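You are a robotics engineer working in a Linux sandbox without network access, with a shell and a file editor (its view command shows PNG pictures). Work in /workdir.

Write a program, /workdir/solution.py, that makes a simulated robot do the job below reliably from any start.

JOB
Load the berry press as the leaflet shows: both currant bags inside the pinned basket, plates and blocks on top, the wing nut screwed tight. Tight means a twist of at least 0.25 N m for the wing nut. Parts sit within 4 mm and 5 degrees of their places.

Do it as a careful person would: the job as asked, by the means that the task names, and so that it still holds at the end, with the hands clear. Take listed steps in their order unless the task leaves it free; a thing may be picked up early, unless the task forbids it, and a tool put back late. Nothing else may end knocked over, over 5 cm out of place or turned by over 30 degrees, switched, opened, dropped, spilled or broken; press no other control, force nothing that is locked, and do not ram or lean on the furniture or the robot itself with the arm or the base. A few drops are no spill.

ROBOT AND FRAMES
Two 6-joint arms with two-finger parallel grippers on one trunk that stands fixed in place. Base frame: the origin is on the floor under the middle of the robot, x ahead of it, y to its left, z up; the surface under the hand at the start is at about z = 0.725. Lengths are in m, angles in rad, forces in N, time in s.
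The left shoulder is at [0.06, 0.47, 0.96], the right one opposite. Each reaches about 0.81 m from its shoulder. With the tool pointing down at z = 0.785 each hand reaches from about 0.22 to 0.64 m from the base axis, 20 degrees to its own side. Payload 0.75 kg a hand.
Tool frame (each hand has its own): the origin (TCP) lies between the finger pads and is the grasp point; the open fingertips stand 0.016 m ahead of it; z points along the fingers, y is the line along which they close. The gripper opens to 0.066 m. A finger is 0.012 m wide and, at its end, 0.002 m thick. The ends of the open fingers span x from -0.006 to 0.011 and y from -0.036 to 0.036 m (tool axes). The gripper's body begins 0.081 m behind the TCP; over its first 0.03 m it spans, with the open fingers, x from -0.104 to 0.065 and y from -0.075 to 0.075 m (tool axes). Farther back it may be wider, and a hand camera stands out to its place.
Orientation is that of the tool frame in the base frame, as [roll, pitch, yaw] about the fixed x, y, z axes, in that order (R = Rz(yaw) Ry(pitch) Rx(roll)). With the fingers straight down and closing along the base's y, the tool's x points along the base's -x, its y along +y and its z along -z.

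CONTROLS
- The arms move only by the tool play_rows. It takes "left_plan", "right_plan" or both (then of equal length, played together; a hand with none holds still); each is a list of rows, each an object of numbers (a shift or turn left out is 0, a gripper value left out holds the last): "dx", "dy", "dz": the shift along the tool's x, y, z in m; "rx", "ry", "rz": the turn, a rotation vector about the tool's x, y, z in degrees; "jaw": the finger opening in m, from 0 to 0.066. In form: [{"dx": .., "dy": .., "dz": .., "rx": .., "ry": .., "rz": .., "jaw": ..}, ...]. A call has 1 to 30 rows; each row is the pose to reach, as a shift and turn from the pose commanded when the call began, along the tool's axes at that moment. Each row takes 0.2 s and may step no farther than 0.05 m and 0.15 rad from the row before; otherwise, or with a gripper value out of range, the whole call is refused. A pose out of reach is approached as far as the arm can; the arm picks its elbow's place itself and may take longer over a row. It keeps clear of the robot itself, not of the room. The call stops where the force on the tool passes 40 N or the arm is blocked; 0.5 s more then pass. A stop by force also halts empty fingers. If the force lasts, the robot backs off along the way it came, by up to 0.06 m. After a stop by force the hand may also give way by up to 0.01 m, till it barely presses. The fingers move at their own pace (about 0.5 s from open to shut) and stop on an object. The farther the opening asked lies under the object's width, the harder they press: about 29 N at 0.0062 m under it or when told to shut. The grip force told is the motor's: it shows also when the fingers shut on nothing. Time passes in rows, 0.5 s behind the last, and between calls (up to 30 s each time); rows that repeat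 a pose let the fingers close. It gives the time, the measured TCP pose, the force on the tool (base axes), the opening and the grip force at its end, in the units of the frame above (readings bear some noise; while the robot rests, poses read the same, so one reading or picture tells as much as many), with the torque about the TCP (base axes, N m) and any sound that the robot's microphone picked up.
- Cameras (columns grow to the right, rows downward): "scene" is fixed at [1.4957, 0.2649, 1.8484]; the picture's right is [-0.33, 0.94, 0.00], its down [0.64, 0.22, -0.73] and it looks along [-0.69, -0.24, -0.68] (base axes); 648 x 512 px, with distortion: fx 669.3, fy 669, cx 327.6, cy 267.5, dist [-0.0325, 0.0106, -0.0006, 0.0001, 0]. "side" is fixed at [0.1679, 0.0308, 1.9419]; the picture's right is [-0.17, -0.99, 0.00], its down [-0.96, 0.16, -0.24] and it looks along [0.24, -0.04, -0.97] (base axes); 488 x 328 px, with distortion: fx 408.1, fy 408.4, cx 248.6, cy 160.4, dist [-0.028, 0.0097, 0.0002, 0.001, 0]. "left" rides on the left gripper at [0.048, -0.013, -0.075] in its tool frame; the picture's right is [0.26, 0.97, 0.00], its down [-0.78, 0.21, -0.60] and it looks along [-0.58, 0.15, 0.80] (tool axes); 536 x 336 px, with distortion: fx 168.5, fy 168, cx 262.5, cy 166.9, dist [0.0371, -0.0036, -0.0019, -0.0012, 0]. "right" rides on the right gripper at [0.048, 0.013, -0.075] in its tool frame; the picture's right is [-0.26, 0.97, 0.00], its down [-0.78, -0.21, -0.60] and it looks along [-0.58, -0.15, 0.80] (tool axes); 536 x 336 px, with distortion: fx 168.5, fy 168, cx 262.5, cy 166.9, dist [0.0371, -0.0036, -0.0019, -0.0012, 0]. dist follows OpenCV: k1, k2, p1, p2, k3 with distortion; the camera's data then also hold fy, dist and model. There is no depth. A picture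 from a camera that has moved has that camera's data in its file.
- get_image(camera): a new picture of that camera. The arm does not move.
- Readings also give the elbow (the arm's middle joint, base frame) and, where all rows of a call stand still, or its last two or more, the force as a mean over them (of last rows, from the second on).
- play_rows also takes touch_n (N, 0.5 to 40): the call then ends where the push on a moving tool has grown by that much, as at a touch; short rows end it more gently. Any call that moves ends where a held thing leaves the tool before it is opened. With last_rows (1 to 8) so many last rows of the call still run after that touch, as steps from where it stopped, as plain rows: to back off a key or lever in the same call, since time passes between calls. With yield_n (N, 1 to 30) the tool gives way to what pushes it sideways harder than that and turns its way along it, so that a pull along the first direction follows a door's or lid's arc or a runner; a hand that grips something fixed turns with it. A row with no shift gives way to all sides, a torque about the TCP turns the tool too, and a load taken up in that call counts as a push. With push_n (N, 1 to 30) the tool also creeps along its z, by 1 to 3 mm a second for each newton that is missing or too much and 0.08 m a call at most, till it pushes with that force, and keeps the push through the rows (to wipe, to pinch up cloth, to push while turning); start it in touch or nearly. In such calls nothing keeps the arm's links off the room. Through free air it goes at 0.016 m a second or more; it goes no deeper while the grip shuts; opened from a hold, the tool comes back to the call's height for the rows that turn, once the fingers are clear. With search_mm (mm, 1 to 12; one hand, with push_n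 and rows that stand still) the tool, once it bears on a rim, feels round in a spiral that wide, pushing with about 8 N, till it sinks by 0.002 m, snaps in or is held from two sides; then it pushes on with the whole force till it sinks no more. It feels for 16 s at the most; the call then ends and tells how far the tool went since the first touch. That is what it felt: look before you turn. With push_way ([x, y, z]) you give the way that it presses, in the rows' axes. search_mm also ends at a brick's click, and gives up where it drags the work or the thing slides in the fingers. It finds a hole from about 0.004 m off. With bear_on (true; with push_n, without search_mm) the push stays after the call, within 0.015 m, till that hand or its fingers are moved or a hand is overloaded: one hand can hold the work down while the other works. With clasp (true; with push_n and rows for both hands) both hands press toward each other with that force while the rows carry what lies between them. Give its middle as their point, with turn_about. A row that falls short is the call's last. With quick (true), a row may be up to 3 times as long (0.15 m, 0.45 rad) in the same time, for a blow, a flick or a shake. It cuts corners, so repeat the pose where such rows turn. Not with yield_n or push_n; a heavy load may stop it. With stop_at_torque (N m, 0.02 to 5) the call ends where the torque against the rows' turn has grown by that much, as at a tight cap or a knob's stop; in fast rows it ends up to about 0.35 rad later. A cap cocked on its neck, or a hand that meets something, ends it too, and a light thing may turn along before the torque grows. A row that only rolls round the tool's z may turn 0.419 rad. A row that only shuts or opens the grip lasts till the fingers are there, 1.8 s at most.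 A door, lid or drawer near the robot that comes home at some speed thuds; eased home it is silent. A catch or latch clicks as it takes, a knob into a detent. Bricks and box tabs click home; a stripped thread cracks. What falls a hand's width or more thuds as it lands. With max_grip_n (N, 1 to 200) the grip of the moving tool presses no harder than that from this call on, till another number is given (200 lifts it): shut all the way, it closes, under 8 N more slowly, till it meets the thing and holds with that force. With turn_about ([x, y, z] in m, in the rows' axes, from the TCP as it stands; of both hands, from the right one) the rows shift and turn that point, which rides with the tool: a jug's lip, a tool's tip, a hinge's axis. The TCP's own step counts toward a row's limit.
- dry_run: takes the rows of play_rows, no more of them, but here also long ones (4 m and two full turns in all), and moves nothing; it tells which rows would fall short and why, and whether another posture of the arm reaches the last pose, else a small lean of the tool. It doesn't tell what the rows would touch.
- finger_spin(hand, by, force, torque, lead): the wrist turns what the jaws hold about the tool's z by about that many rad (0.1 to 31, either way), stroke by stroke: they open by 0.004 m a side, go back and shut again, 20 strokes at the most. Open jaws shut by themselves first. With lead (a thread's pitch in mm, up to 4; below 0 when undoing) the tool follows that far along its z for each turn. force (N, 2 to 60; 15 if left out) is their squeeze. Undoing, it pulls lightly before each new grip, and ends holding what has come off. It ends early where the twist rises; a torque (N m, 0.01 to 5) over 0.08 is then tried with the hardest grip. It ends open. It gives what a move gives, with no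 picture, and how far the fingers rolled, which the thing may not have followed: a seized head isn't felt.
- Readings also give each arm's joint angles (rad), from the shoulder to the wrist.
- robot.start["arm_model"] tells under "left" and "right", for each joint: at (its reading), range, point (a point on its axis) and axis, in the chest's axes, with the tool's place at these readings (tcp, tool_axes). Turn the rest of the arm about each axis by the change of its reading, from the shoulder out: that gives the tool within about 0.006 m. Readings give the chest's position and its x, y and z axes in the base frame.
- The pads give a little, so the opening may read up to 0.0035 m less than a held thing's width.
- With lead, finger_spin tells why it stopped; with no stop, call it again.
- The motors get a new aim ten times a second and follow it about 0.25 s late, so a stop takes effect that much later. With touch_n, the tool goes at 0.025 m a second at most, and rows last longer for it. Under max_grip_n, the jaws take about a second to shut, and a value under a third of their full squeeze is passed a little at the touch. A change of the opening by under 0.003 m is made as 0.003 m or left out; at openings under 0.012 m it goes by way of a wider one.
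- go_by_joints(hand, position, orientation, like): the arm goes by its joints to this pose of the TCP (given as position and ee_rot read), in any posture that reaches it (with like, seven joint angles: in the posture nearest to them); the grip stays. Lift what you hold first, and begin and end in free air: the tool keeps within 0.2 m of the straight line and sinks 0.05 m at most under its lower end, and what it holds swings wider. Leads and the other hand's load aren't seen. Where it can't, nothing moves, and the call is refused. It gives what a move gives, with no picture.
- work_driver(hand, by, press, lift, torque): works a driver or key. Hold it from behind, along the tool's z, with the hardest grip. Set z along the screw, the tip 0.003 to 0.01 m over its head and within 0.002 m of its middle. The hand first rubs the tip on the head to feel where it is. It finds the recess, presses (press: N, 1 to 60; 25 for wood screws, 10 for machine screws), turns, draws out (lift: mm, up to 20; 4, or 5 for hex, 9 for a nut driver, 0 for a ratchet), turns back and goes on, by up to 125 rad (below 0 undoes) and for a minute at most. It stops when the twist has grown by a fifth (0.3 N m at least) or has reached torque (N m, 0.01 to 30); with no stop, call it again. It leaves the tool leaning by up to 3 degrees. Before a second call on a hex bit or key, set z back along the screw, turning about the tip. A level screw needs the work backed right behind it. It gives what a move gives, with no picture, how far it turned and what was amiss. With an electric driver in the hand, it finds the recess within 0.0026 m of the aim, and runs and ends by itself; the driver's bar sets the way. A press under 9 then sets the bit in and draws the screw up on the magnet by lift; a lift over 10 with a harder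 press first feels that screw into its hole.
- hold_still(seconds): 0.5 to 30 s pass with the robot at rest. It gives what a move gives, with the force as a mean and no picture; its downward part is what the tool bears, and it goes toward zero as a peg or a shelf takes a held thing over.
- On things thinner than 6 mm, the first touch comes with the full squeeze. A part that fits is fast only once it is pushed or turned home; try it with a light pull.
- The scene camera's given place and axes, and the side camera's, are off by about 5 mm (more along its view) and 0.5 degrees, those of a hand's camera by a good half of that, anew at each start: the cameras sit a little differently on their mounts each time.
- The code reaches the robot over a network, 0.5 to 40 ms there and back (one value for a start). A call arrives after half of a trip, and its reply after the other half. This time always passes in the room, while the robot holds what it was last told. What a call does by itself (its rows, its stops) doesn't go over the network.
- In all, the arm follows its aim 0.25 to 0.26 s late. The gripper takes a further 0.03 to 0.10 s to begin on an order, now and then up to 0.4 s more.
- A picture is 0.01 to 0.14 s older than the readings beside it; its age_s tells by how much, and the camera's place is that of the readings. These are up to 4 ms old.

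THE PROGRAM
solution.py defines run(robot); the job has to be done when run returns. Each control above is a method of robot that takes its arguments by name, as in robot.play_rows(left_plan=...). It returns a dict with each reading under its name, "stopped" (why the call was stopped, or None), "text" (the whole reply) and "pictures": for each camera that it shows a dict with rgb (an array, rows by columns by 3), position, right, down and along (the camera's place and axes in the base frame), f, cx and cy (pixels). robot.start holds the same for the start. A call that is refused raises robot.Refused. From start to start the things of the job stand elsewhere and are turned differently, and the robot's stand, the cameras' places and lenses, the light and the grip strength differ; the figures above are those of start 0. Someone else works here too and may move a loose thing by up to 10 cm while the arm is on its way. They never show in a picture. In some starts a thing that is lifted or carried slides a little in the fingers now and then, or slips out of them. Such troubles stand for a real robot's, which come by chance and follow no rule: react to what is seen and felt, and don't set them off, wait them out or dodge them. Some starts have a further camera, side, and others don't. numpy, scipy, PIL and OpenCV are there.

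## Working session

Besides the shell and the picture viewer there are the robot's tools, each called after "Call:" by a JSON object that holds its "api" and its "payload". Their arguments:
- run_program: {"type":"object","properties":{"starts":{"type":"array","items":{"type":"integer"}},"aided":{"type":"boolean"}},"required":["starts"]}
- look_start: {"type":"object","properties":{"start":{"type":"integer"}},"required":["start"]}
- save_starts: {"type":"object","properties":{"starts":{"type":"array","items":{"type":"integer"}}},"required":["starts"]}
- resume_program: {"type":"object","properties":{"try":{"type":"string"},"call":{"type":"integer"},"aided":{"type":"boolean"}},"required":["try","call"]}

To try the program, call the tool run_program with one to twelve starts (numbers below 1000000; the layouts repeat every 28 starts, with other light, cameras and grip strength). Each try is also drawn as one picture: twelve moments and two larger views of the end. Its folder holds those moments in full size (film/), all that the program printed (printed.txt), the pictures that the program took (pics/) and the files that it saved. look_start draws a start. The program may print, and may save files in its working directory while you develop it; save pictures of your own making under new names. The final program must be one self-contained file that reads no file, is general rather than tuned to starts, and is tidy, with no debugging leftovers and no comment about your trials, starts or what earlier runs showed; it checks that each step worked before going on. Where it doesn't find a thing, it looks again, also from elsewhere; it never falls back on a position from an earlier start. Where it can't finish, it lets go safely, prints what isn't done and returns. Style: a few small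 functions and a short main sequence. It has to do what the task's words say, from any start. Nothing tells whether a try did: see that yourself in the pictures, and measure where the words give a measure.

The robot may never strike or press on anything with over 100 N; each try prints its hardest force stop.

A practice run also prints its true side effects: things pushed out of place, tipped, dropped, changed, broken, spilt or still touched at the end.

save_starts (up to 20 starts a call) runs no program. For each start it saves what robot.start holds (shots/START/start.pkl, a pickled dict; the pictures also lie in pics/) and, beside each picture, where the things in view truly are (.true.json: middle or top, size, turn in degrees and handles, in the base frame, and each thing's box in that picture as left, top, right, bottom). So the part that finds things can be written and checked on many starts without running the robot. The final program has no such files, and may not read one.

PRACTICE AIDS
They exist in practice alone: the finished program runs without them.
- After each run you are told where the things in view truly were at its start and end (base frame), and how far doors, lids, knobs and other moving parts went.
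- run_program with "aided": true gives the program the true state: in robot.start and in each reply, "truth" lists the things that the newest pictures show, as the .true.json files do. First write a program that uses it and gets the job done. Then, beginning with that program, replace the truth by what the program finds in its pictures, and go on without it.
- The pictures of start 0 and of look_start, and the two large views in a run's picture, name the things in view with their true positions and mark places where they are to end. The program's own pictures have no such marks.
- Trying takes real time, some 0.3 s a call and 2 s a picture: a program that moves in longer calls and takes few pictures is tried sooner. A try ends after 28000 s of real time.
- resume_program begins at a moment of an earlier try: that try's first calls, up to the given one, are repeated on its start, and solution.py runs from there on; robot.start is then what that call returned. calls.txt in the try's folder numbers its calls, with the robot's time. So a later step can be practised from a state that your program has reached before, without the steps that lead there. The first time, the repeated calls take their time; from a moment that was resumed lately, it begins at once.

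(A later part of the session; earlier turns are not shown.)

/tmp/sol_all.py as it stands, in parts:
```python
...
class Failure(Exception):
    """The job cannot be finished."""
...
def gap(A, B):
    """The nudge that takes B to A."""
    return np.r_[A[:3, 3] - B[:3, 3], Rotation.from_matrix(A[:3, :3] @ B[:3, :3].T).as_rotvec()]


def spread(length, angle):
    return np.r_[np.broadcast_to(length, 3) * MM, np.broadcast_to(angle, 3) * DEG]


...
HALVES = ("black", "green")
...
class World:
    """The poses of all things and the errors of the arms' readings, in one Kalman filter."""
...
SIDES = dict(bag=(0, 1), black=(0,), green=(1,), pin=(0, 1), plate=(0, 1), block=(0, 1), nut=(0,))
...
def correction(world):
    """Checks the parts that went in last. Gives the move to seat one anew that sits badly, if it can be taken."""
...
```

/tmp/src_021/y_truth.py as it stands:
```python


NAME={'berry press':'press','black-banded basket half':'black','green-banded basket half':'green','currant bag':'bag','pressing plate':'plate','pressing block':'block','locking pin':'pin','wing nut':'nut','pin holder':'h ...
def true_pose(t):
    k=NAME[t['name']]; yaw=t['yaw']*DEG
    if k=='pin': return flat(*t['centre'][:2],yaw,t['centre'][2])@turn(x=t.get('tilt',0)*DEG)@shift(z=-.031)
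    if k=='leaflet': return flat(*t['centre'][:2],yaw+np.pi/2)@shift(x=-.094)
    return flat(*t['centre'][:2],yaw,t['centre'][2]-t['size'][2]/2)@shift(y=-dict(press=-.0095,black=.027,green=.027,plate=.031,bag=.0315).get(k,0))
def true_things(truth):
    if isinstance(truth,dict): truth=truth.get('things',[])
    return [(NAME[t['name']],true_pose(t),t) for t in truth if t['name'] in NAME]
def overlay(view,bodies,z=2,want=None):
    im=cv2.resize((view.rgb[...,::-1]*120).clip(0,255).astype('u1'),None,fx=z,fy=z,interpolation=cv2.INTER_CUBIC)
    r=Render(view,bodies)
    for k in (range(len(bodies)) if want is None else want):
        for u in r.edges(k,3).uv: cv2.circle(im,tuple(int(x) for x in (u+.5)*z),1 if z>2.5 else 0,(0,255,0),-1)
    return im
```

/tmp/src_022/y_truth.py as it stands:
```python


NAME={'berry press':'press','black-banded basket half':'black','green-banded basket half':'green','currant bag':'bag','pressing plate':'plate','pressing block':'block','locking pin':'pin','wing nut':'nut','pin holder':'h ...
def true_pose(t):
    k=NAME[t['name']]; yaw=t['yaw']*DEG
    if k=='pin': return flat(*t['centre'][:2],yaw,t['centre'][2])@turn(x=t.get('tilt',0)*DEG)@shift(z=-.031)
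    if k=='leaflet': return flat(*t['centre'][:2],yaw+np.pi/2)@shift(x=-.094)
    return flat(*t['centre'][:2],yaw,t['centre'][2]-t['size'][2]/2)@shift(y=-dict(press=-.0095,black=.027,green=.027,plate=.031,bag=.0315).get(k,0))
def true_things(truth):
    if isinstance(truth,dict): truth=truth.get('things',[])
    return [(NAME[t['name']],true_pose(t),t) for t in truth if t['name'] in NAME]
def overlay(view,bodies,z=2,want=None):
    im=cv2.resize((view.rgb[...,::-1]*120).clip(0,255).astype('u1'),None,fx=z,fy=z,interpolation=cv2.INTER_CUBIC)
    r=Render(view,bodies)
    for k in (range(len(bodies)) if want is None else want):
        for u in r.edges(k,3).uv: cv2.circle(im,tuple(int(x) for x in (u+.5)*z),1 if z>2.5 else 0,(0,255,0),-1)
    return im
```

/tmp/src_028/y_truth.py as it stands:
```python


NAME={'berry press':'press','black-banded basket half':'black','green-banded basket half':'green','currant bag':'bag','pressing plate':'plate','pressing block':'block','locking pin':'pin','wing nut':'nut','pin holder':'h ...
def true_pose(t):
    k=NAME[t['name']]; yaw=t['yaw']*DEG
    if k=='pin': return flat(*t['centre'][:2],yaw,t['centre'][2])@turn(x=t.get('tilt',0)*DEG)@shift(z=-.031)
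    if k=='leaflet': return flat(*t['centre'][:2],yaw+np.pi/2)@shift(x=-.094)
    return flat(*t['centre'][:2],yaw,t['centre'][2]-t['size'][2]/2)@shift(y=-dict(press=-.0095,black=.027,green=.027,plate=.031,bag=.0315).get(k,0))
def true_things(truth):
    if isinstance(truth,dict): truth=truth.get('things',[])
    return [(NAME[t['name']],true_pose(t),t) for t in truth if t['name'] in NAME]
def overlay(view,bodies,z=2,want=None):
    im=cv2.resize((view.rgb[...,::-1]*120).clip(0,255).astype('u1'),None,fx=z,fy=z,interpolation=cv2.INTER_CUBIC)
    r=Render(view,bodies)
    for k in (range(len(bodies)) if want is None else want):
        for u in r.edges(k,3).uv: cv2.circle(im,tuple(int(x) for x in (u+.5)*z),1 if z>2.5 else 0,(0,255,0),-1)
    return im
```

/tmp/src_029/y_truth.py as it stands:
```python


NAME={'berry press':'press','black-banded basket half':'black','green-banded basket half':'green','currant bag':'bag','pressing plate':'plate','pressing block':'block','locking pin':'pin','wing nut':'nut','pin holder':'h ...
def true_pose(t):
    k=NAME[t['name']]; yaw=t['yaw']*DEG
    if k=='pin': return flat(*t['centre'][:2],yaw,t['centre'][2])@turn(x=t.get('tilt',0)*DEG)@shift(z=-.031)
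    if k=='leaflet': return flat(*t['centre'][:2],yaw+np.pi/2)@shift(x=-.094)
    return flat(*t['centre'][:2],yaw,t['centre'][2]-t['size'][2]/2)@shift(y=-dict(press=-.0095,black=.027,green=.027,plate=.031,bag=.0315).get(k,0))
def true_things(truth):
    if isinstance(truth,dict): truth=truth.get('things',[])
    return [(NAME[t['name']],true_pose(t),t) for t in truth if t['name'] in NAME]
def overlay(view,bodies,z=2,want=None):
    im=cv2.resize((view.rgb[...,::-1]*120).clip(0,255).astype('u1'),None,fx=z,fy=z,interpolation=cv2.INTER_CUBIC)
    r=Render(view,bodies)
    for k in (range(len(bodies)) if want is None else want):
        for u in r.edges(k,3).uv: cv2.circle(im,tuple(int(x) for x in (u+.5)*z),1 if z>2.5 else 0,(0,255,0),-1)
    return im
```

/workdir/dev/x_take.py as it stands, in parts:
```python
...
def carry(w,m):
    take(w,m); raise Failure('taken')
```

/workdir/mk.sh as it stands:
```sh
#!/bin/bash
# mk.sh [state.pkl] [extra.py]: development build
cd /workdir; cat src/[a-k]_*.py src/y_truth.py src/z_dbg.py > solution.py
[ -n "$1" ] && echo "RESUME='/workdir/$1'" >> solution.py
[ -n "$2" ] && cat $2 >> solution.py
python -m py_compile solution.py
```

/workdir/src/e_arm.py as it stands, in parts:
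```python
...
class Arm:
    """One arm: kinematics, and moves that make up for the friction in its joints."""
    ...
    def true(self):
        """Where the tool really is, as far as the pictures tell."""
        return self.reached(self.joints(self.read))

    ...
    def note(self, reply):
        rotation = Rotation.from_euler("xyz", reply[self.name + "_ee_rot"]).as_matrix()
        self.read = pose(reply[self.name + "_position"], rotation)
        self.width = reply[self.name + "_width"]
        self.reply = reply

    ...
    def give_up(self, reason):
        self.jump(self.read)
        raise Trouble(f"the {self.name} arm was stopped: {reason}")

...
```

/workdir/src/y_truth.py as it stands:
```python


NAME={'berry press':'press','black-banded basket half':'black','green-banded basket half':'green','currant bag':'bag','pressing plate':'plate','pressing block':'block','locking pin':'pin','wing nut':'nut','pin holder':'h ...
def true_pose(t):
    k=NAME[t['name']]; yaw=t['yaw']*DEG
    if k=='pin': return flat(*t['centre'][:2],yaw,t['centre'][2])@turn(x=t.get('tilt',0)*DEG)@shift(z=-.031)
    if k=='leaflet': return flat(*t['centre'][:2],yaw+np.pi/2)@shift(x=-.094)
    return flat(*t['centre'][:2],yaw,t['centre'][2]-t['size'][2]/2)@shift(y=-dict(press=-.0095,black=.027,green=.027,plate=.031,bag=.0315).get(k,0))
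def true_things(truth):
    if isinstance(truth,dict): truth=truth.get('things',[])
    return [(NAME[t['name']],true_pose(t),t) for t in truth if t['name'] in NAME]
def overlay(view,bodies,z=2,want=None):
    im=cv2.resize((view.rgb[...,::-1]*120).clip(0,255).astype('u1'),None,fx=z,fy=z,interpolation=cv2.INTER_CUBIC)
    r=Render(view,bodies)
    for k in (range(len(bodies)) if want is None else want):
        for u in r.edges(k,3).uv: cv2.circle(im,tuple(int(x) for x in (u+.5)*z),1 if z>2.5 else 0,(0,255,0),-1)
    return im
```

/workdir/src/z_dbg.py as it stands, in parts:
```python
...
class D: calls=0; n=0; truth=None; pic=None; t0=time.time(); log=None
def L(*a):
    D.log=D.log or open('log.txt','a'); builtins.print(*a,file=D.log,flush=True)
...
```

```bash
cd /workdir; cat > dev/x_drop.py <<'EOF'

KINDS=HALVES
_play,_i2,_look2=Arm.play,install,World.look
dropped,watching=set(),[]
def play(self,aims,**g):
    t=self.load
    if t and t.kind in KINDS and t.kind not in dropped and len(aims)>16:
        dropped.add(t.kind); rng=np.random.default_rng(int(abs(self.read[0,3])*1e6))
        k=int(len(aims)*rng.uniform(.25,.8)); k=min(k,26)
        steps=[gap(inv(self.sent)@T,np.eye(4))/spread(1000,1) for T in aims[:k+3]]
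        rows=[dict(zip(("dx","dy","dz","rx","ry","rz"),s.tolist()),jaw=0. if i<k else self.width+.01) for i,s in enumerate(steps)]
        try: self.note(self.robot.play_rows(**{self.name+'_plan':rows}))
        except self.robot.Refused: dropped.discard(t.kind); return _play(self,aims,**g)
        self.sent=self.read if self.reply['stopped'] else aims[k+2]; self.load=None; _play(self,[self.sent]*4); self.load=t
        L('DROP',t.kind,'row',k,'of',len(aims),'foot at',((self.true@self.in_hand)[:3,3]*1000-[0,0,725]).round()); watching.append(t.kind)
        self.give_up('test drop')
    return _play(self,aims,**g)
Arm.play=play
def look(self,arm,anew=()):
    v=_look2(self,arm,anew)
    for k,T,t in true_things(D.truth or []):
        if k in watching: watching.remove(k); L('LANDED',k,{a:t.get(a) for a in('centre','yaw','tilt')},'press',np.round(self.things[0].T[:2,3],3) if self.things[0].T is not None else None)
    return v
World.look=look
def install(w):
    if (KINDS[-1],SIDES[KINDS[-1]][-1]) in w.placed and all((KINDS[-1],s) in w.placed for s in SIDES[KINDS[-1]]):
        m=correction(w)
        if not m: raise Failure('test over')
        carry(w,m); return False
    return _i2(w)
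EOF
./mk.sh "" dev/x_drop.py
```

```text
(no output)
```

Call:
{"api": "run_program", "payload": {"starts": [0,1,5,7,8,9,10,12,15,17,21,22], "aided": true}}

```text
start 0: the program ran to its end; ended at 625 s after 274 calls; force stops 0; side effects: none; picture: runs/046_start0/film.png
truly, at the start (base frame, m): berry press middle [0.55, -0.1, 0.812], turned -90.0 degrees; black-banded basket half middle [0.61, 0.106, 0.775], turned -90.0 degrees; green-banded basket half middle [0.483, 0.11, 0.775], turned 81.0 degrees; currant bag middle [0.652, -0.367, 0.761], turned -13.0 degrees; pressing plate middle [0.753, -0.478, 0.742], turned -63.0 degrees; pressing block middle [0.442, -0.258, 0.737], turned -126.0 degrees; locking pin middle [0.384, 0.198, 0.733], turned 11.0 degrees; currant bag middle [0.384, -0.152, 0.761], turned 90.0 degrees; pressing plate middle [0.547, -0.343, 0.742], turned -97.0 degrees; pressing block middle [0.403, -0.335, 0.737], turned -89.0 degrees; locking pin middle [0.596, 0.251, 0.733], turned 90.0 degrees; wing nut middle [0.472, 0.419, 0.745], turned -24.0 degrees; pin holder middle [0.49, 0.285, 0.742], turned 0.0 degrees
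truly, at the end (base frame, m): berry press middle [0.417, -0.016, 0.812], turned -93.0 degrees; black-banded basket half middle [0.606, 0.094, 0.762], turned -91.0 degrees; green-banded basket half middle [0.496, 0.152, 0.775], turned -12.0 degrees; currant bag middle [0.396, -0.015, 0.795], turned 88.0 degrees; pressing plate middle [0.753, -0.478, 0.742], turned -63.0 degrees; pressing block middle [0.442, -0.258, 0.737], turned -126.0 degrees; locking pin middle [0.384, 0.198, 0.733], turned 11.0 degrees; currant bag middle [0.459, -0.018, 0.795], turned -94.0 degrees; pressing plate middle [0.547, -0.343, 0.742], turned -97.0 degrees; pressing block middle [0.403, -0.335, 0.737], turned -89.0 degrees; locking pin middle [0.596, 0.251, 0.733], turned 90.0 degrees; wing nut middle [0.472, 0.419, 0.745], turned -24.0 degrees; pin holder middle [0.49, 0.285, 0.742], turned 0.0 degrees
[19] Trying again: the left arm was stopped: test drop
[80] Trying again: the left arm was stopped: test drop
[83] Trying again: no way to bring the black to its place
[86] Trying again: no way to bring the black to its place
[89] Trying again: no way to bring the black to its place
[92] Trying again: no way to bring the black to its place
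[95] Trying again: no way to bring the black to its place
[98] Trying again: no way to bring the black to its place
[101] Not done: no way to bring the black to its place. Still to go in: black, green, pin, pin, plate, plate, block, block, nut. Nut tight: False.

start 1: the program ran to its end; ended at 548 s after 270 calls; force stops 0; side effects: none; picture: runs/046_start1/film.png
truly, at the start (base frame, m): berry press middle [0.434, -0.083, 0.812], turned -102.0 degrees; black-banded basket half middle [0.402, 0.119, 0.775], turned 165.0 degrees; green-banded basket half middle [0.503, 0.314, 0.775], turned -22.0 degrees; currant bag middle [0.277, -0.477, 0.761], turned 150.0 degrees; pressing plate middle [0.456, -0.339, 0.742], turned 92.0 degrees; pressing block middle [0.39, -0.502, 0.737], turned -21.0 degrees; locking pin middle [0.217, 0.237, 0.733], turned 141.0 degrees; currant bag middle [0.35, -0.26, 0.761], turned 159.0 degrees; pressing plate middle [0.57, -0.454, 0.742], turned -134.0 degrees; pressing block middle [0.242, -0.112, 0.737], turned 122.0 degrees; locking pin middle [0.593, 0.104, 0.733], turned -169.0 degrees; wing nut middle [0.283, 0.39, 0.745], turned 126.0 degrees; pin holder middle [0.34, 0.285, 0.742], turned 0.0 degrees; leaflet middle [0.731, -0.114, 0.858], turned -90.0 degrees
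truly, at the end (base frame, m): berry press middle [0.36, -0.035, 0.812], turned -108.0 degrees; black-banded basket half middle [0.395, -0.047, 0.809], turned -108.0 degrees; green-banded basket half middle [0.341, -0.028, 0.809], turned 72.0 degrees; currant bag middle [0.337, -0.028, 0.795], turned 72.0 degrees; pressing plate middle [0.456, -0.339, 0.742], turned 92.0 degrees; pressing block middle [0.39, -0.502, 0.737], turned -21.0 degrees; locking pin middle [0.217, 0.237, 0.733], turned 141.0 degrees; currant bag middle [0.399, -0.047, 0.795], turned -108.0 degrees; pressing plate middle [0.57, -0.454, 0.742], turned -134.0 degrees; pressing block middle [0.222, -0.19, 0.737], turned 121.0 degrees; locking pin middle [0.618, 0.107, 0.733], turned 35.0 degrees; wing nut middle [0.283, 0.39, 0.745], turned 126.0 degrees; pin holder middle [0.34, 0.285, 0.742], turned 0.0 degrees
[18] Trying again: the block has shifted
[57] Trying again: the left arm was stopped: test drop
[87] Trying again: the left arm was stopped: test drop
[104] Not done: test over. Still to go in: pin, pin, plate, plate, block, block, nut. Nut tight: False.

start 5: the program ran to its end; ended at 708 s after 338 calls; force stops 0; side effects: none; picture: runs/046_start5/film.png
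truly, at the start (base frame, m): berry press middle [0.45, -0.1, 0.812], turned -90.0 degrees; black-banded basket half middle [0.48, 0.113, 0.775], turned 76.0 degrees; green-banded basket half middle [0.32, 0.13, 0.775], turned -45.0 degrees; currant bag middle [0.572, -0.316, 0.761], turned -89.0 degrees; pressing plate middle [0.27, -0.24, 0.742], turned -87.0 degrees; pressing block middle [0.282, -0.064, 0.737], turned 11.0 degrees; locking pin middle [0.35, 0.373, 0.733], turned 50.0 degrees; currant bag middle [0.441, -0.283, 0.761], turned 139.0 degrees; pressing plate middle [0.493, -0.44, 0.742], turned -3.0 degrees; pressing block middle [0.316, -0.447, 0.737], turned 55.0 degrees; locking pin middle [0.623, 0.38, 0.733], turned -71.0 degrees; wing nut middle [0.489, 0.28, 0.745], turned -79.0 degrees; pin holder middle [0.39, 0.285, 0.742], turned 0.0 degrees; leaflet middle [0.711, -0.019, 0.858], turned -83.0 degrees
truly, at the end (base frame, m): berry press middle [0.362, -0.06, 0.812], turned -92.0 degrees; black-banded basket half middle [0.4, -0.062, 0.809], turned -93.0 degrees; green-banded basket half middle [0.343, -0.061, 0.809], turned 88.0 degrees; currant bag middle [0.338, -0.061, 0.795], turned 91.0 degrees; pressing plate middle [0.27, -0.24, 0.742], turned -87.0 degrees; pressing block middle [0.353, -0.238, 0.737], turned 40.0 degrees; locking pin middle [0.35, 0.373, 0.733], turned 50.0 degrees; currant bag middle [0.402, -0.061, 0.795], turned -92.0 degrees; pressing plate middle [0.493, -0.44, 0.742], turned -3.0 degrees; pressing block middle [0.316, -0.447, 0.737], turned 55.0 degrees; locking pin middle [0.623, 0.38, 0.733], turned -71.0 degrees; wing nut middle [0.489, 0.28, 0.745], turned -79.0 degrees; pin holder middle [0.39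, 0.285, 0.742], turned 0.0 degrees
[19] Trying again: the left arm was stopped: test drop
[70] Trying again: the left arm was stopped: test drop
[112] Trying again: the green has turned between the fingers
[131] Not done: test over. Still to go in: pin, pin, plate, plate, block, block, nut. Nut tight: False.

start 7: the program ran to its end; ended at 1193 s after 533 calls; force stops 5, the hardest at 57 N; side effects: none; picture: runs/046_start7/film.png
truly, at the start (base frame, m): berry press middle [0.459, -0.028, 0.812], turned -6.0 degrees; black-banded basket half middle [0.25, -0.001, 0.775], turned 103.0 degrees; green-banded basket half middle [0.302, 0.183, 0.775], turned -29.0 degrees; currant bag middle [0.545, -0.298, 0.761], turned -76.0 degrees; pressing plate middle [0.509, -0.423, 0.742], turned 36.0 degrees; pressing block middle [0.328, -0.223, 0.737], turned -40.0 degrees; locking pin middle [0.438, 0.324, 0.733], turned 11.0 degrees; currant bag middle [0.424, -0.279, 0.761], turned 67.0 degrees; pressing plate middle [0.221, -0.207, 0.742], turned 86.0 degrees; pressing block middle [0.33, -0.343, 0.737], turned 161.0 degrees; locking pin middle [0.578, 0.315, 0.733], turned -149.0 degrees; wing nut middle [0.47, 0.19, 0.745], turned -52.0 degrees; leaflet middle [0.738, -0.073, 0.858], turned -91.0 degrees; pin holder middle [0.34, 0.335, 0.742], turned 0.0 degrees
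truly, at the end (base frame, m): berry press middle [0.414, 0.015, 0.812], turned -3.0 degrees; black-banded basket half middle [0.242, -0.027, 0.775], turned 102.0 degrees; green-banded basket half middle [0.386, 0.174, 0.765], turned -83.0 degrees; currant bag middle [0.443, 0.07, 0.783], turned -28.0 degrees; pressing plate middle [0.509, -0.423, 0.742], turned 36.0 degrees; pressing block middle [0.328, -0.223, 0.737], turned -40.0 degrees; locking pin middle [0.438, 0.324, 0.733], turned 11.0 degrees; currant bag middle [0.569, 0.062, 0.761], turned -81.0 degrees; pressing plate middle [0.221, -0.207, 0.742], turned 86.0 degrees; pressing block middle [0.33, -0.343, 0.737], turned 161.0 degrees; locking pin middle [0.578, 0.315, 0.733], turned -149.0 degrees; wing nut middle [0.471, 0.19, 0.745], turned -53.0 degrees; pin holder middle [0.34, 0.335, 0.742], turned 0.0 degrees
[17] Trying again: the green is not where it was
[24] Trying again: the left arm was stopped: stopped in row 7 (left hand): the force on the tool passed its limit at 40 N (the readings are from after the stop); the commanded pose is now the measured one
[61] Trying again: the fingers did not get round the black
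[63] Trying again: the bag is not in its place
[65] The bag sits badly and is taken again.
[99] Trying again: the right arm was stopped: stopped in row 9 (right hand): the force on the tool passed its limit at 48 N (the readings are from after the stop); the commanded pose is now the measured one
[114] Trying again: the left arm was stopped: stopped in row 3 (left hand): the force on the tool passed its limit at 57 N (the readings are from after the stop); the commanded pose is now the measured one
[134] Trying again: the bag has turned between the fingers
[150] Trying again: the left arm was stopped: stopped in row 17 (left hand): the force on the tool passed its limit at 40 N (the readings are from after the stop); the commanded pose is now the measured one
[159] Trying again: the left arm was stopped: stopped in row 18 (left hand): the arm was blocked (hand on something outside); the commanded pose is now the measured one
[168] Trying again: the left arm was stopped: stopped in row 21 (left hand): the arm was blocked (hand on something outside); the commanded pose is now the measured one
[178] Trying again: the left arm was stopped: stopped in row 5 (left hand): the held thing left the tool; the commanded pose is now the measured one
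[192] Not done: the left arm was stopped: stopped in row 6 (left hand): the force on the tool passed its limit at 42 N (the readings are from after the stop); the commanded pose is now the measured one. Still to go in: bag, bag, black, green, pin, pin, plate, plate, block, block, nut. Nut tight: False.

start 8: the program ran to its end; ended at 455 s after 195 calls; force stops 0; side effects: none; picture: runs/046_start8/film.png
truly, at the start (base frame, m): berry press middle [0.516, -0.039, 0.812], turned -92.0 degrees; black-banded basket half middle [0.579, 0.175, 0.775], turned -90.0 degrees; green-banded basket half middle [0.418, 0.195, 0.775], turned -87.0 degrees; currant bag middle [0.619, -0.214, 0.761], turned -144.0 degrees; pressing plate middle [0.533, -0.441, 0.742], turned 169.0 degrees; pressing block middle [0.403, -0.216, 0.737], turned 15.0 degrees; locking pin middle [0.312, 0.369, 0.733], turned 161.0 degrees; currant bag middle [0.38, -0.4, 0.761], turned -143.0 degrees; pressing plate middle [0.494, -0.308, 0.742], turned -70.0 degrees; pressing block middle [0.341, -0.138, 0.737], turned -174.0 degrees; locking pin middle [0.635, 0.326, 0.733], turned 1.0 degrees; wing nut middle [0.662, 0.437, 0.745], turned 46.0 degrees; pin holder middle [0.44, 0.335, 0.742], turned 0.0 degrees
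truly, at the end (base frame, m): berry press middle [0.411, -0.026, 0.812], turned -97.0 degrees; black-banded basket half middle [0.589, 0.039, 0.762], turned -93.0 degrees; green-banded basket half middle [0.418, 0.195, 0.775], turned -87.0 degrees; currant bag middle [0.453, -0.031, 0.795], turned -97.0 degrees; pressing plate middle [0.533, -0.441, 0.742], turned 169.0 degrees; pressing block middle [0.403, -0.216, 0.737], turned 15.0 degrees; locking pin middle [0.312, 0.369, 0.733], turned 161.0 degrees; currant bag middle [0.388, -0.023, 0.795], turned 83.0 degrees; pressing plate middle [0.494, -0.308, 0.742], turned -70.0 degrees; pressing block middle [0.341, -0.138, 0.737], turned -174.0 degrees; locking pin middle [0.635, 0.326, 0.733], turned 1.0 degrees; wing nut middle [0.662, 0.437, 0.745], turned 46.0 degrees; pin holder middle [0.44, 0.335, 0.742], turned 0.0 degrees
[52] Trying again: the left arm was stopped: test drop
[55] Trying again: no way to bring the black to its place
[58] Trying again: no way to bring the black to its place
[61] Trying again: no way to bring the black to its place
[64] Trying again: no way to bring the black to its place
[67] Trying again: no way to bring the black to its place
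[70] Trying again: no way to bring the black to its place
[73] Not done: no way to bring the black to its place. Still to go in: black, green, pin, pin, plate, plate, block, block, nut. Nut tight: False.

start 9: the program ran to its end; ended at 655 s after 309 calls; force stops 0; side effects: none; picture: runs/046_start9/film.png
truly, at the start (base frame, m): berry press middle [0.53, -0.049, 0.812], turned -93.0 degrees; black-banded basket half middle [0.599, 0.196, 0.775], turned -72.0 degrees; green-banded basket half middle [0.428, 0.186, 0.775], turned -73.0 degrees; currant bag middle [0.621, -0.267, 0.761], turned -73.0 degrees; pressing plate middle [0.527, -0.445, 0.742], turned -94.0 degrees; pressing block middle [0.335, -0.004, 0.737], turned -86.0 degrees; locking pin middle [0.442, 0.442, 0.733], turned -49.0 degrees; currant bag middle [0.481, -0.262, 0.761], turned -56.0 degrees; pressing plate middle [0.338, -0.247, 0.742], turned 45.0 degrees; pressing block middle [0.328, -0.382, 0.737], turned -36.0 degrees; locking pin middle [0.333, 0.059, 0.733], turned -99.0 degrees; wing nut middle [0.63, 0.393, 0.745], turned -1.0 degrees; pin holder middle [0.44, 0.335, 0.742], turned 0.0 degrees
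truly, at the end (base frame, m): berry press middle [0.358, -0.067, 0.812], turned -105.0 degrees; black-banded basket half middle [0.394, -0.077, 0.809], turned -105.0 degrees; green-banded basket half middle [0.339, -0.062, 0.809], turned 76.0 degrees; currant bag middle [0.399, -0.076, 0.795], turned -105.0 degrees; pressing plate middle [0.527, -0.445, 0.742], turned -94.0 degrees; pressing block middle [0.285, 0.161, 0.737], turned 1.0 degrees; locking pin middle [0.442, 0.442, 0.733], turned -49.0 degrees; currant bag middle [0.336, -0.061, 0.795], turned 76.0 degrees; pressing plate middle [0.338, -0.247, 0.742], turned 45.0 degrees; pressing block middle [0.328, -0.382, 0.737], turned -36.0 degrees; locking pin middle [0.333, 0.059, 0.733], turned -99.0 degrees; wing nut middle [0.63, 0.393, 0.745], turned -1.0 degrees; pin holder middle [0.44, 0.335, 0.742], turned 0.0 degrees
[66] Trying again: the left arm was stopped: test drop
[88] Trying again: the left arm was stopped: test drop
[120] Not done: test over. Still to go in: pin, pin, plate, plate, block, block, nut. Nut tight: False.

start 10: the program ran to its end; ended at 929 s after 437 calls; force stops 0; side effects: none; picture: runs/046_start10/film.png
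truly, at the start (base frame, m): berry press middle [0.538, 0.027, 0.812], turned -171.0 degrees; black-banded basket half middle [0.336, 0.199, 0.775], turned -94.0 degrees; green-banded basket half middle [0.488, 0.223, 0.775], turned -7.0 degrees; currant bag middle [0.615, -0.177, 0.761], turned 78.0 degrees; pressing plate middle [0.633, -0.368, 0.742], turned -119.0 degrees; pressing block middle [0.349, -0.153, 0.737], turned 136.0 degrees; locking pin middle [0.572, 0.401, 0.733], turned 159.0 degrees; currant bag middle [0.508, -0.235, 0.761], turned -81.0 degrees; pressing plate middle [0.489, -0.419, 0.742], turned 69.0 degrees; pressing block middle [0.382, -0.263, 0.737], turned -1.0 degrees; locking pin middle [0.514, 0.346, 0.733], turned 10.0 degrees; wing nut middle [0.67, 0.264, 0.745], turned 7.0 degrees; pin holder middle [0.44, 0.335, 0.742], turned 0.0 degrees
truly, at the end (base frame, m): berry press middle [0.379, 0.007, 0.812], turned -165.0 degrees; black-banded basket half middle [0.389, -0.029, 0.809], turned -165.0 degrees; green-banded basket half middle [0.374, 0.026, 0.809], turned 16.0 degrees; currant bag middle [0.373, 0.031, 0.795], turned 13.0 degrees; pressing plate middle [0.633, -0.368, 0.742], turned -119.0 degrees; pressing block middle [0.38, -0.236, 0.737], turned 126.0 degrees; locking pin middle [0.572, 0.401, 0.733], turned 159.0 degrees; currant bag middle [0.391, -0.034, 0.795], turned -164.0 degrees; pressing plate middle [0.489, -0.419, 0.742], turned 69.0 degrees; pressing block middle [0.397, -0.321, 0.737], turned -2.0 degrees; locking pin middle [0.514, 0.346, 0.733], turned 10.0 degrees; wing nut middle [0.67, 0.264, 0.745], turned 7.0 degrees; pin holder middle [0.44, 0.335, 0.742], turned 0.0 degrees
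[56] Trying again: the left arm was stopped: test drop
[58] The bag sits badly and is taken again.
[60] Trying again: the fingers did not get round the bag
[62] The bag sits badly and is taken again.
[64] Trying again: the fingers did not get round the bag
[66] The bag sits badly and is taken again.
[75] The bag sits badly and is taken again.
[109] Trying again: the black is not where it was
[129] Trying again: the left arm was stopped: test drop
[157] Not done: test over. Still to go in: pin, pin, plate, plate, block, block, nut. Nut tight: False.

start 12: the program ran to its end; ended at 550 s after 236 calls; force stops 0; side effects: none; picture: runs/046_start12/film.png
truly, at the start (base frame, m): berry press middle [0.488, -0.038, 0.812], turned -89.0 degrees; black-banded basket half middle [0.549, 0.217, 0.775], turned -92.0 degrees; green-banded basket half middle [0.438, 0.182, 0.775], turned -95.0 degrees; currant bag middle [0.584, -0.272, 0.761], turned -80.0 degrees; pressing plate middle [0.626, -0.45, 0.742], turned -94.0 degrees; pressing block middle [0.388, -0.41, 0.737], turned -46.0 degrees; locking pin middle [0.309, 0.315, 0.733], turned -84.0 degrees; currant bag middle [0.477, -0.225, 0.761], turned -31.0 degrees; pressing plate middle [0.479, -0.371, 0.742], turned 89.0 degrees; pressing block middle [0.361, -0.21, 0.737], turned -170.0 degrees; locking pin middle [0.324, 0.151, 0.733], turned -11.0 degrees; wing nut middle [0.69, 0.302, 0.745], turned -148.0 degrees; pin holder middle [0.44, 0.335, 0.742], turned 0.0 degrees
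truly, at the end (base frame, m): berry press middle [0.39, -0.031, 0.812], turned -98.0 degrees; black-banded basket half middle [0.605, -0.05, 0.762], turned 26.0 degrees; green-banded basket half middle [0.435, 0.183, 0.775], turned -98.0 degrees; currant bag middle [0.431, -0.037, 0.795], turned -98.0 degrees; pressing plate middle [0.626, -0.45, 0.742], turned -94.0 degrees; pressing block middle [0.388, -0.41, 0.737], turned -46.0 degrees; locking pin middle [0.309, 0.315, 0.733], turned -84.0 degrees; currant bag middle [0.368, -0.027, 0.795], turned 83.0 degrees; pressing plate middle [0.479, -0.371, 0.742], turned 89.0 degrees; pressing block middle [0.361, -0.21, 0.737], turned -170.0 degrees; locking pin middle [0.324, 0.151, 0.733], turned -11.0 degrees; wing nut middle [0.69, 0.302, 0.745], turned -148.0 degrees; pin holder middle [0.44, 0.335, 0.742], turned 0.0 degrees
[52] Trying again: the left arm was stopped: test drop
[54] The bag sits badly and is taken again.
[67] Trying again: no way to bring the black to its place
[70] Trying again: no way to bring the black to its place
[73] Trying again: no way to bring the black to its place
[76] Trying again: no way to bring the black to its place
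[79] Trying again: no way to bring the black to its place
[82] Trying again: no way to bring the black to its place
[85] Trying again: no way to bring the black to its place
[88] Not done: no way to bring the black to its place. Still to go in: black, green, pin, pin, plate, plate, block, block, nut. Nut tight: False.

start 15: the program ran to its end; ended at 565 s after 275 calls; force stops 0; side effects: none; picture: runs/046_start15/film.png
truly, at the start (base frame, m): berry press middle [0.58, -0.087, 0.812], turned 10.0 degrees; black-banded basket half middle [0.683, 0.161, 0.775], turned -5.0 degrees; green-banded basket half middle [0.476, 0.146, 0.775], turned 60.0 degrees; currant bag middle [0.593, -0.318, 0.761], turned -121.0 degrees; pressing plate middle [0.447, -0.489, 0.742], turned -57.0 degrees; pressing block middle [0.414, -0.308, 0.737], turned -14.0 degrees; locking pin middle [0.588, 0.387, 0.733], turned -111.0 degrees; currant bag middle [0.5, -0.293, 0.761], turned -96.0 degrees; pressing plate middle [0.726, -0.448, 0.742], turned -80.0 degrees; pressing block middle [0.638, -0.502, 0.737], turned 145.0 degrees; locking pin middle [0.434, 0.28, 0.733], turned 49.0 degrees; wing nut middle [0.682, 0.289, 0.745], turned -90.0 degrees; pin holder middle [0.54, 0.285, 0.742], turned 0.0 degrees
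truly, at the end (base frame, m): berry press middle [0.458, -0.076, 0.812], turned -3.0 degrees; black-banded basket half middle [0.461, -0.038, 0.809], turned 176.0 degrees; green-banded basket half middle [0.457, -0.095, 0.809], turned 177.0 degrees; currant bag middle [0.457, -0.1, 0.795], turned 179.0 degrees; pressing plate middle [0.447, -0.489, 0.742], turned -57.0 degrees; pressing block middle [0.414, -0.308, 0.737], turned -14.0 degrees; locking pin middle [0.588, 0.387, 0.733], turned -111.0 degrees; currant bag middle [0.459, -0.035, 0.795], turned -3.0 degrees; pressing plate middle [0.726, -0.448, 0.742], turned -80.0 degrees; pressing block middle [0.638, -0.502, 0.737], turned 145.0 degrees; locking pin middle [0.434, 0.28, 0.733], turned 49.0 degrees; wing nut middle [0.682, 0.289, 0.745], turned -90.0 degrees; pin holder middle [0.54, 0.285, 0.742], turned 0.0 degrees
[57] Trying again: the left arm was stopped: test drop
[71] Trying again: the black is not where it was
[106] Not done: test over. Still to go in: pin, pin, plate, plate, block, block, nut. Nut tight: False.

start 17: the program ran to its end; ended at 670 s after 319 calls; force stops 0; side effects: none; picture: runs/046_start17/film.png
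truly, at the start (base frame, m): berry press middle [0.4, -0.1, 0.812], turned -90.0 degrees; black-banded basket half middle [0.426, 0.116, 0.775], turned -135.0 degrees; green-banded basket half middle [0.509, 0.375, 0.775], turned -89.0 degrees; currant bag middle [0.272, -0.329, 0.761], turned 39.0 degrees; pressing plate middle [0.563, -0.438, 0.742], turned -141.0 degrees; pressing block middle [0.225, -0.109, 0.737], turned -35.0 degrees; locking pin middle [0.252, 0.264, 0.733], turned -38.0 degrees; currant bag middle [0.453, -0.3, 0.761], turned -167.0 degrees; pressing plate middle [0.371, -0.474, 0.742], turned -150.0 degrees; pressing block middle [0.235, -0.488, 0.737], turned 43.0 degrees; locking pin middle [0.4, 0.368, 0.733], turned 168.0 degrees; wing nut middle [0.652, 0.211, 0.745], turned 96.0 degrees; leaflet middle [0.686, -0.103, 0.858], turned -92.0 degrees; pin holder middle [0.34, 0.285, 0.742], turned 0.0 degrees
truly, at the end (base frame, m): berry press middle [0.362, -0.038, 0.812], turned -90.0 degrees; black-banded basket half middle [0.4, -0.038, 0.809], turned 90.0 degrees; green-banded basket half middle [0.343, -0.039, 0.809], turned 90.0 degrees; currant bag middle [0.405, -0.038, 0.795], turned -91.0 degrees; pressing plate middle [0.563, -0.438, 0.742], turned -141.0 degrees; pressing block middle [0.229, -0.175, 0.737], turned -37.0 degrees; locking pin middle [0.252, 0.264, 0.733], turned -38.0 degrees; currant bag middle [0.34, -0.038, 0.795], turned 90.0 degrees; pressing plate middle [0.371, -0.474, 0.742], turned -150.0 degrees; pressing block middle [0.235, -0.488, 0.737], turned 43.0 degrees; locking pin middle [0.4, 0.368, 0.733], turned 168.0 degrees; wing nut middle [0.652, 0.211, 0.745], turned 96.0 degrees; pin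 holder middle [0.34, 0.285, 0.742], turned 0.0 degrees
[60] Trying again: the right arm was stopped: test drop
[72] The bag sits badly and is taken again.
[106] Trying again: the left arm was stopped: test drop
[124] Not done: test over. Still to go in: pin, pin, plate, plate, block, block, nut. Nut tight: False.

start 21: the program ran to its end; ended at 576 s after 259 calls; force stops 0; side effects: none; picture: runs/046_start21/film.png
truly, at the start (base frame, m): berry press middle [0.397, -0.037, 0.812], turned -88.0 degrees; black-banded basket half middle [0.25, 0.188, 0.775], turned 82.0 degrees; green-banded basket half middle [0.436, 0.196, 0.775], turned -9.0 degrees; currant bag middle [0.548, -0.389, 0.761], turned -88.0 degrees; pressing plate middle [0.377, -0.217, 0.742], turned -52.0 degrees; pressing block middle [0.251, -0.197, 0.737], turned 145.0 degrees; locking pin middle [0.359, 0.119, 0.733], turned -90.0 degrees; currant bag middle [0.353, -0.343, 0.761], turned -159.0 degrees; pressing plate middle [0.29, -0.469, 0.742], turned 75.0 degrees; pressing block middle [0.444, -0.366, 0.737], turned -180.0 degrees; locking pin middle [0.317, 0.316, 0.754], turned -155.0 degrees; wing nut middle [0.493, 0.332, 0.745], turned -118.0 degrees; leaflet middle [0.679, -0.08, 0.858], turned -80.0 degrees; pin holder middle [0.278, 0.356, 0.742], turned -23.0 degrees
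truly, at the end (base frame, m): berry press middle [0.397, -0.037, 0.812], turned -88.0 degrees; black-banded basket half middle [0.436, -0.036, 0.809], turned -88.0 degrees; green-banded basket half middle [0.377, -0.038, 0.809], turned 91.0 degrees; currant bag middle [0.44, -0.035, 0.795], turned -86.0 degrees; pressing plate middle [0.377, -0.217, 0.742], turned -52.0 degrees; pressing block middle [0.251, -0.197, 0.737], turned 145.0 degrees; locking pin middle [0.359, 0.13, 0.733], turned -90.0 degrees; currant bag middle [0.374, -0.039, 0.795], turned 91.0 degrees; pressing plate middle [0.29, -0.469, 0.742], turned 75.0 degrees; pressing block middle [0.444, -0.366, 0.737], turned -180.0 degrees; locking pin middle [0.317, 0.316, 0.754], turned -155.0 degrees; wing nut middle [0.493, 0.332, 0.745], turned -118.0 degrees; pin holder middle [0.278, 0.356, 0.742], turned -23.0 degrees
[19] Trying again: the bag is not where it was
[48] Trying again: the left arm was stopped: test drop
[73] Trying again: the left arm was stopped: test drop
[100] Not done: test over. Still to go in: pin, pin, plate, plate, block, block, nut. Nut tight: False.

start 22: the program ran to its end; ended at 736 s after 351 calls; force stops 0; side effects: none; picture: runs/046_start22/film.png
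truly, at the start (base frame, m): berry press middle [0.434, -0.092, 0.812], turned -87.0 degrees; black-banded basket half middle [0.535, 0.141, 0.775], turned -88.0 degrees; green-banded basket half middle [0.426, 0.131, 0.775], turned 89.0 degrees; currant bag middle [0.534, -0.309, 0.761], turned -94.0 degrees; pressing plate middle [0.661, -0.463, 0.742], turned -167.0 degrees; pressing block middle [0.319, -0.298, 0.737], turned -16.0 degrees; locking pin middle [0.264, 0.093, 0.733], turned -6.0 degrees; currant bag middle [0.441, -0.294, 0.761], turned 53.0 degrees; pressing plate middle [0.452, -0.486, 0.742], turned 74.0 degrees; pressing block middle [0.632, -0.305, 0.737], turned 64.0 degrees; locking pin middle [0.296, 0.19, 0.733], turned -4.0 degrees; wing nut middle [0.607, 0.315, 0.745], turned 166.0 degrees; pin holder middle [0.39, 0.285, 0.742], turned 0.0 degrees
truly, at the end (base frame, m): berry press middle [0.363, -0.044, 0.812], turned -90.0 degrees; black-banded basket half middle [0.401, -0.045, 0.809], turned -90.0 degrees; green-banded basket half middle [0.344, -0.046, 0.809], turned 90.0 degrees; currant bag middle [0.34, -0.044, 0.795], turned 90.0 degrees; pressing plate middle [0.661, -0.463, 0.742], turned -167.0 degrees; pressing block middle [0.319, -0.298, 0.737], turned -16.0 degrees; locking pin middle [0.322, 0.065, 0.733], turned -12.0 degrees; currant bag middle [0.405, -0.044, 0.795], turned -90.0 degrees; pressing plate middle [0.452, -0.486, 0.742], turned 74.0 degrees; pressing block middle [0.632, -0.305, 0.737], turned 64.0 degrees; locking pin middle [0.329, 0.227, 0.733], turned -151.0 degrees; wing nut middle [0.607, 0.315, 0.745], turned 166.0 degrees; pin holder middle [0.39, 0.285, 0.742], turned 0.0 degrees
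[52] Trying again: the left arm was stopped: test drop
[74] Trying again: the left arm was stopped: test drop
[79] Trying again: the green is not well between the fingers
[84] Trying again: the green is not well between the fingers
[89] Trying again: the green is not well between the fingers
[95] Trying again: the left arm was stopped: stopped in row 6 (left hand): the held thing left the tool; the commanded pose is now the measured one
[133] Not done: test over. Still to go in: pin, pin, plate, plate, block, block, nut. Nut tight: False.
```

```bash
cd /workdir; grep -H "^DROP\|^LANDED" runs/046*/log.txt | sed 's/runs.046_//; s/.log.txt//' | cut -c1-150; W=190 ./lg 046_start7 14 66 | head -90
```

```text
start0:DROP green row 15 of 33 foot at [512.  98.  38.]
start0:LANDED green {'centre': [0.491, 0.108, 0.775], 'yaw': 66.0, 'tilt': 0} press [ 0.56 -0.1 ]
start0:DROP black row 10 of 20 foot at [487.  21. 131.]
start0:LANDED black {'centre': [0.606, 0.094, 0.762], 'yaw': -91.0, 'tilt': 90} press [ 0.43 -0.02]
start1:DROP black row 16 of 35 foot at [361.  68. 211.]
start1:LANDED black {'centre': [0.538, 0.108, 0.762], 'yaw': -54.0, 'tilt': 90} press [ 0.37 -0.04]
start1:DROP green row 12 of 42 foot at [510. 160.  30.]
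start1:LANDED green {'centre': [0.507, 0.227, 0.775], 'yaw': -5.0, 'tilt': 0} press [ 0.38 -0.04]
start10:DROP black row 23 of 31 foot at [379.  12. 191.]
start10:LANDED black {'centre': [0.379, 0.017, 0.879], 'yaw': -161.0, 'tilt': 13} press [ 0.39 -0.  ]
start10:DROP green row 11 of 19 foot at [394.  14. 164.]
start10:LANDED green {'centre': [0.446, 0.141, 0.762], 'yaw': -12.0, 'tilt': 90} press [ 0.39 -0.  ]
start12:DROP black row 17 of 25 foot at [402. -31. 179.]
start12:LANDED black {'centre': [0.605, -0.05, 0.762], 'yaw': 26.0, 'tilt': 90} press [ 0.4  -0.03]
start15:DROP black row 15 of 21 foot at [456. -61. 128.]
start15:LANDED black {'centre': [0.556, 0.11, 0.775], 'yaw': -34.0, 'tilt': 180} press [ 0.46 -0.07]
start17:DROP black row 15 of 27 foot at [385. -24. 204.]
start17:LANDED black {'centre': [0.543, 0.063, 0.762], 'yaw': -60.0, 'tilt': 90} press [ 0.37 -0.04]
start17:DROP green row 16 of 64 foot at [485. 242.  28.]
start17:LANDED green {'centre': [0.493, 0.29, 0.775], 'yaw': -66.0, 'tilt': 0} press [ 0.37 -0.04]
start21:DROP black row 16 of 53 foot at [328. 141.  70.]
start21:LANDED black {'centre': [0.328, 0.129, 0.775], 'yaw': 102.0, 'tilt': 0} press [ 0.4  -0.04]
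start21:DROP green row 15 of 40 foot at [464.  47. 192.]
start21:LANDED green {'centre': [0.439, 0.207, 0.762], 'yaw': -7.0, 'tilt': 90} press [ 0.4  -0.04]
start22:DROP black row 5 of 20 foot at [496. 126. 109.]
start22:LANDED black {'centre': [0.49, 0.192, 0.775], 'yaw': -88.0, 'tilt': 0} press [ 0.37 -0.04]
start22:DROP green row 20 of 28 foot at [367. -33. 184.]
start22:LANDED green {'centre': [0.234, 0.066, 0.764], 'yaw': 149.0, 'tilt': 92} press [ 0.37 -0.04]
start5:DROP green row 13 of 29 foot at [307. 101.  27.]
start5:LANDED green {'centre': [0.298, 0.119, 0.775], 'yaw': -22.0, 'tilt': 0} press [ 0.46 -0.1 ]
start5:DROP black row 23 of 49 foot at [359. -11. 203.]
start5:LANDED black {'centre': [0.391, 0.139, 0.762], 'yaw': 1.0, 'tilt': 90} press [ 0.37 -0.06]
start8:DROP black row 10 of 19 foot at [444.  -2. 132.]
start8:LANDED black {'centre': [0.589, 0.039, 0.762], 'yaw': -93.0, 'tilt': 90} press [ 0.42 -0.03]
start9:DROP black row 9 of 24 foot at [488.  35.  87.]
start9:LANDED black {'centre': [0.541, 0.094, 0.775], 'yaw': -90.0, 'tilt': 0} press [ 0.37 -0.07]
start9:DROP green row 26 of 49 foot at [402. -30. 210.]
start9:LANDED green {'centre': [0.43, 0.117, 0.762], 'yaw': -29.0, 'tilt': 90} press [ 0.37 -0.07]
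 14 r [ 565 -187 288] w65.9
survey press(-3.1 -0.3 0.6 0.0 0.0 -0.0) leaflet(-9.1 -2.6 1.1 -0.0 -0.0 -1.8) black(-1.2 0.3 -0.0 0.0 -0.0 0.2) green(-3.1 -1.4 0.0 0.0 -0.0 0.3) bag(-3.6 -0.7 -0.0 0.0 -0.0 -0.1) bag(-4.7 
>> install c31 
>> fetch_press c31 
 15 r [469 -85 276] w65.9
>> put_aside c33 green
 16 l [313 186 265] w65.9
>> take c36 green left cost 0.0 seat None contact [ 0. 61. 86.] toolz [0.0, 0.0, -1.0] spare 0.016 rough False
 17 l [320 209 146] w24.2
PRINT Trying again: the green is not where it was
>> recover c38 
>> let_go c38 
>> install c40 
>> fetch_press c40 
 18 l [314 189 250] w65.9
 19 r [467 -85 275] w65.9
>> drag c45 (array([390., 20.]), array([457.04, -18.88]))
>> take c45 press left cost 0.0 seat None contact [-89.46 4.01 43. ] toolz [-0.07, -0.16, -0.98] spare 0.016 rough False
 20 l [373 34 102] w20.3 
 21 l [375 36 69] w20.2 
 22 l [367 44 52] w4.5 
 23 l [352 55 52] w4.2 
 24 l [337 66 52] w4.2 
STOP play_rows stopped in row 7 (left hand): the force on the tool passed its limit at 40 N (the readings are from after the stop); the commanded pose is now the measured one
 jump left [-0. -0. 0.]
PRINT Trying again: the left arm was stopped: stopped in row 7 (left hand): the force on the tool passed its limit at 40 N (the readings are from after the stop); the commanded pose is now t
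>> recover c61 
>> let_go c61 
>> install c63 
>> fetch_press c63 
 25 l [315 189 250] w65.9
 26 l [452 304 209] w65.9
 27 l [390 32 282] w65.9
>> orient c69 
 28 l [321 23 252] w65.9
 press (-1.6 -0.2 0.5 -0.0 0.0 0.4)
 29 l [315 187 247] w65.9
 30 l [451 302 207] w65.9
 31 r [ 548 -302 201] w65.9
>> take c78 bag right cost 1.5 seat (0, 0) contact [-18. 29.53 58. ] toolz [0.42, 0.03, -0.91] spare 0.016 rough False
 32 r [ 531 -274 113] w59.0
 33 r [ 532 -274 82] w59.0
 jump right [11. 4. 33.]
 34 r [ 527 -274 81] w42.2 *bag:.55 hand (2.9 -0.8 -2.9 0.5 -1.1 0.5)
>> lower c87 
 35 r [383 62 190] w41.9 *bag:.60 hand (1.4 -0.7 -2.9 0.3 -2.6 1.7) goal (-3.6 9.0 93.7 0.9 1.5 -1.3)
 36 r [384 64 183] w41.9 *bag:.58 hand (1.4 -0.7 -2.9 0.3 -2.6 1.7) goal (-1.8 9.1 88.1 -0.4 0.4 -0.3)
 37 r [385 57 122] w41.9 *bag:.59 hand (1.4 -0.7 -3.0 0.3 -2.6 1.7) goal (-0.3 2.9 27.0 -0.3 0.3 -0.2)
 38 r [385 55 108] w41.9 *bag:.62 hand (1.4 -0.7 -3.0 0.3 -2.6 1.7) goal (-0.0 0.0 12.7 -0.3 0.2 -0.1)
 39 r [385 54 95] w41.9 *bag:.59 hand (1.4 -0.7 -3.0 0.3 -2.6 1.7) goal (1.2 -1.0 -0.3 -0.1 -0.2 -0.2)
>> let_go c97 
 40 r [384 52 140] w48.0
>> install c100 
>> correction c100 
 41 r [393 -8 244] w65.9
 42 r [388 -1 245] w65.9
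 seat bag 0 .40 est(1.6 -0.7 32.4 0.3 -1.1 -0.2) true(1.8 0.2 34.5 0.0 0.0 -0.0) tilt 0
 43 l [313 190 250] w65.9
 44 l [450 302 207] w65.9
 45 r [ 436 -281 210] w65.9
>> take c114 bag right cost 1.4 seat (1, 0) contact [18. 29.53 58. ] toolz [-0.42, 0.03, -0.91] spare 0.016 rough False
 46 r [ 434 -258 119] w59.0
 47 r [ 434 -257 85] w59.0
 48 r [ 434 -257 90] w42.6 *bag:.47 hand (1.2 -0.5 -0.1 -0.2 -0.0 -0.4)
>> lower c122 
 49 r [382 -19 188] w42.6 *bag:.46 hand (1.2 -0.4 -0.1 -0.2 -0.0 -0.4) goal (-2.2 -13.9 88.3 0.2 0.1 0.1)
 50 r [383 -9 124] w42.6 *bag:.51 hand (1.2 -0.4 -0.1 -0.2 -0.0 -0.4) goal (-0.8 -4.7 24.7 -0.1 0.4 -0.2)
 51 r [383 -8 110] w42.6 *bag:.50 hand (1.2 -0.4 -0.1 -0.2 -0.0 -0.4) goal (-1.2 -2.8 10.0 -0.2 0.6 -0.2)
 52 r [383 -6 111] w42.6 *bag:.49 hand (1.2 -0.4 -0.1 -0.2 -0.0 -0.4) goal (-0.9 -0.5 11.1 0.1 0.3 -0.2)
 53 r [383 -6 99] w42.6 *bag:.49 hand (1.2 -0.4 -0.1 -0.2 -0.0 -0.4) goal (-0.5 -0.7 -0.1 0.0 0.1 -0.1)
>> let_go c133 
 54 r [383 -6 150] w48.5
>> install c136 
>> correction c136 
 55 r [395 -7 249] w65.9
 56 r [389 -2 248] w65.9
 seat bag 0 .23 est(0.8 -0.2 33.3 0.3 -0.6 0.3) true(1.3 0.2 34.5 0.0 0.0 -1.0) tilt 0
 seat bag 1 .60 est(-0.2 -1.6 33.0 -1.2 0.4 179.3) true(0.2 -1.0 34.5 -0.0 -0.0 -180.0) tilt 0
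 57 l [313 189 252] w65.9
 58 l [449 303 207] w65.9
 59 l [252 -2 260] w65.9
>> take c148 black left cost 0.0 seat (0, 0) contact [ 0. 61. 86.] toolz [0.0, 0.0, -1.0] spare 0.016 rough False
 60 l [221 -11 148] w24.2
 jump left [-11. 3. -24.]
 61 l [226 -16 140] w24.3
PRINT Trying again: the fingers did not get round the black
>> recover c154 
>> let_go c154 
>> install c164 
>> correction c164 
```

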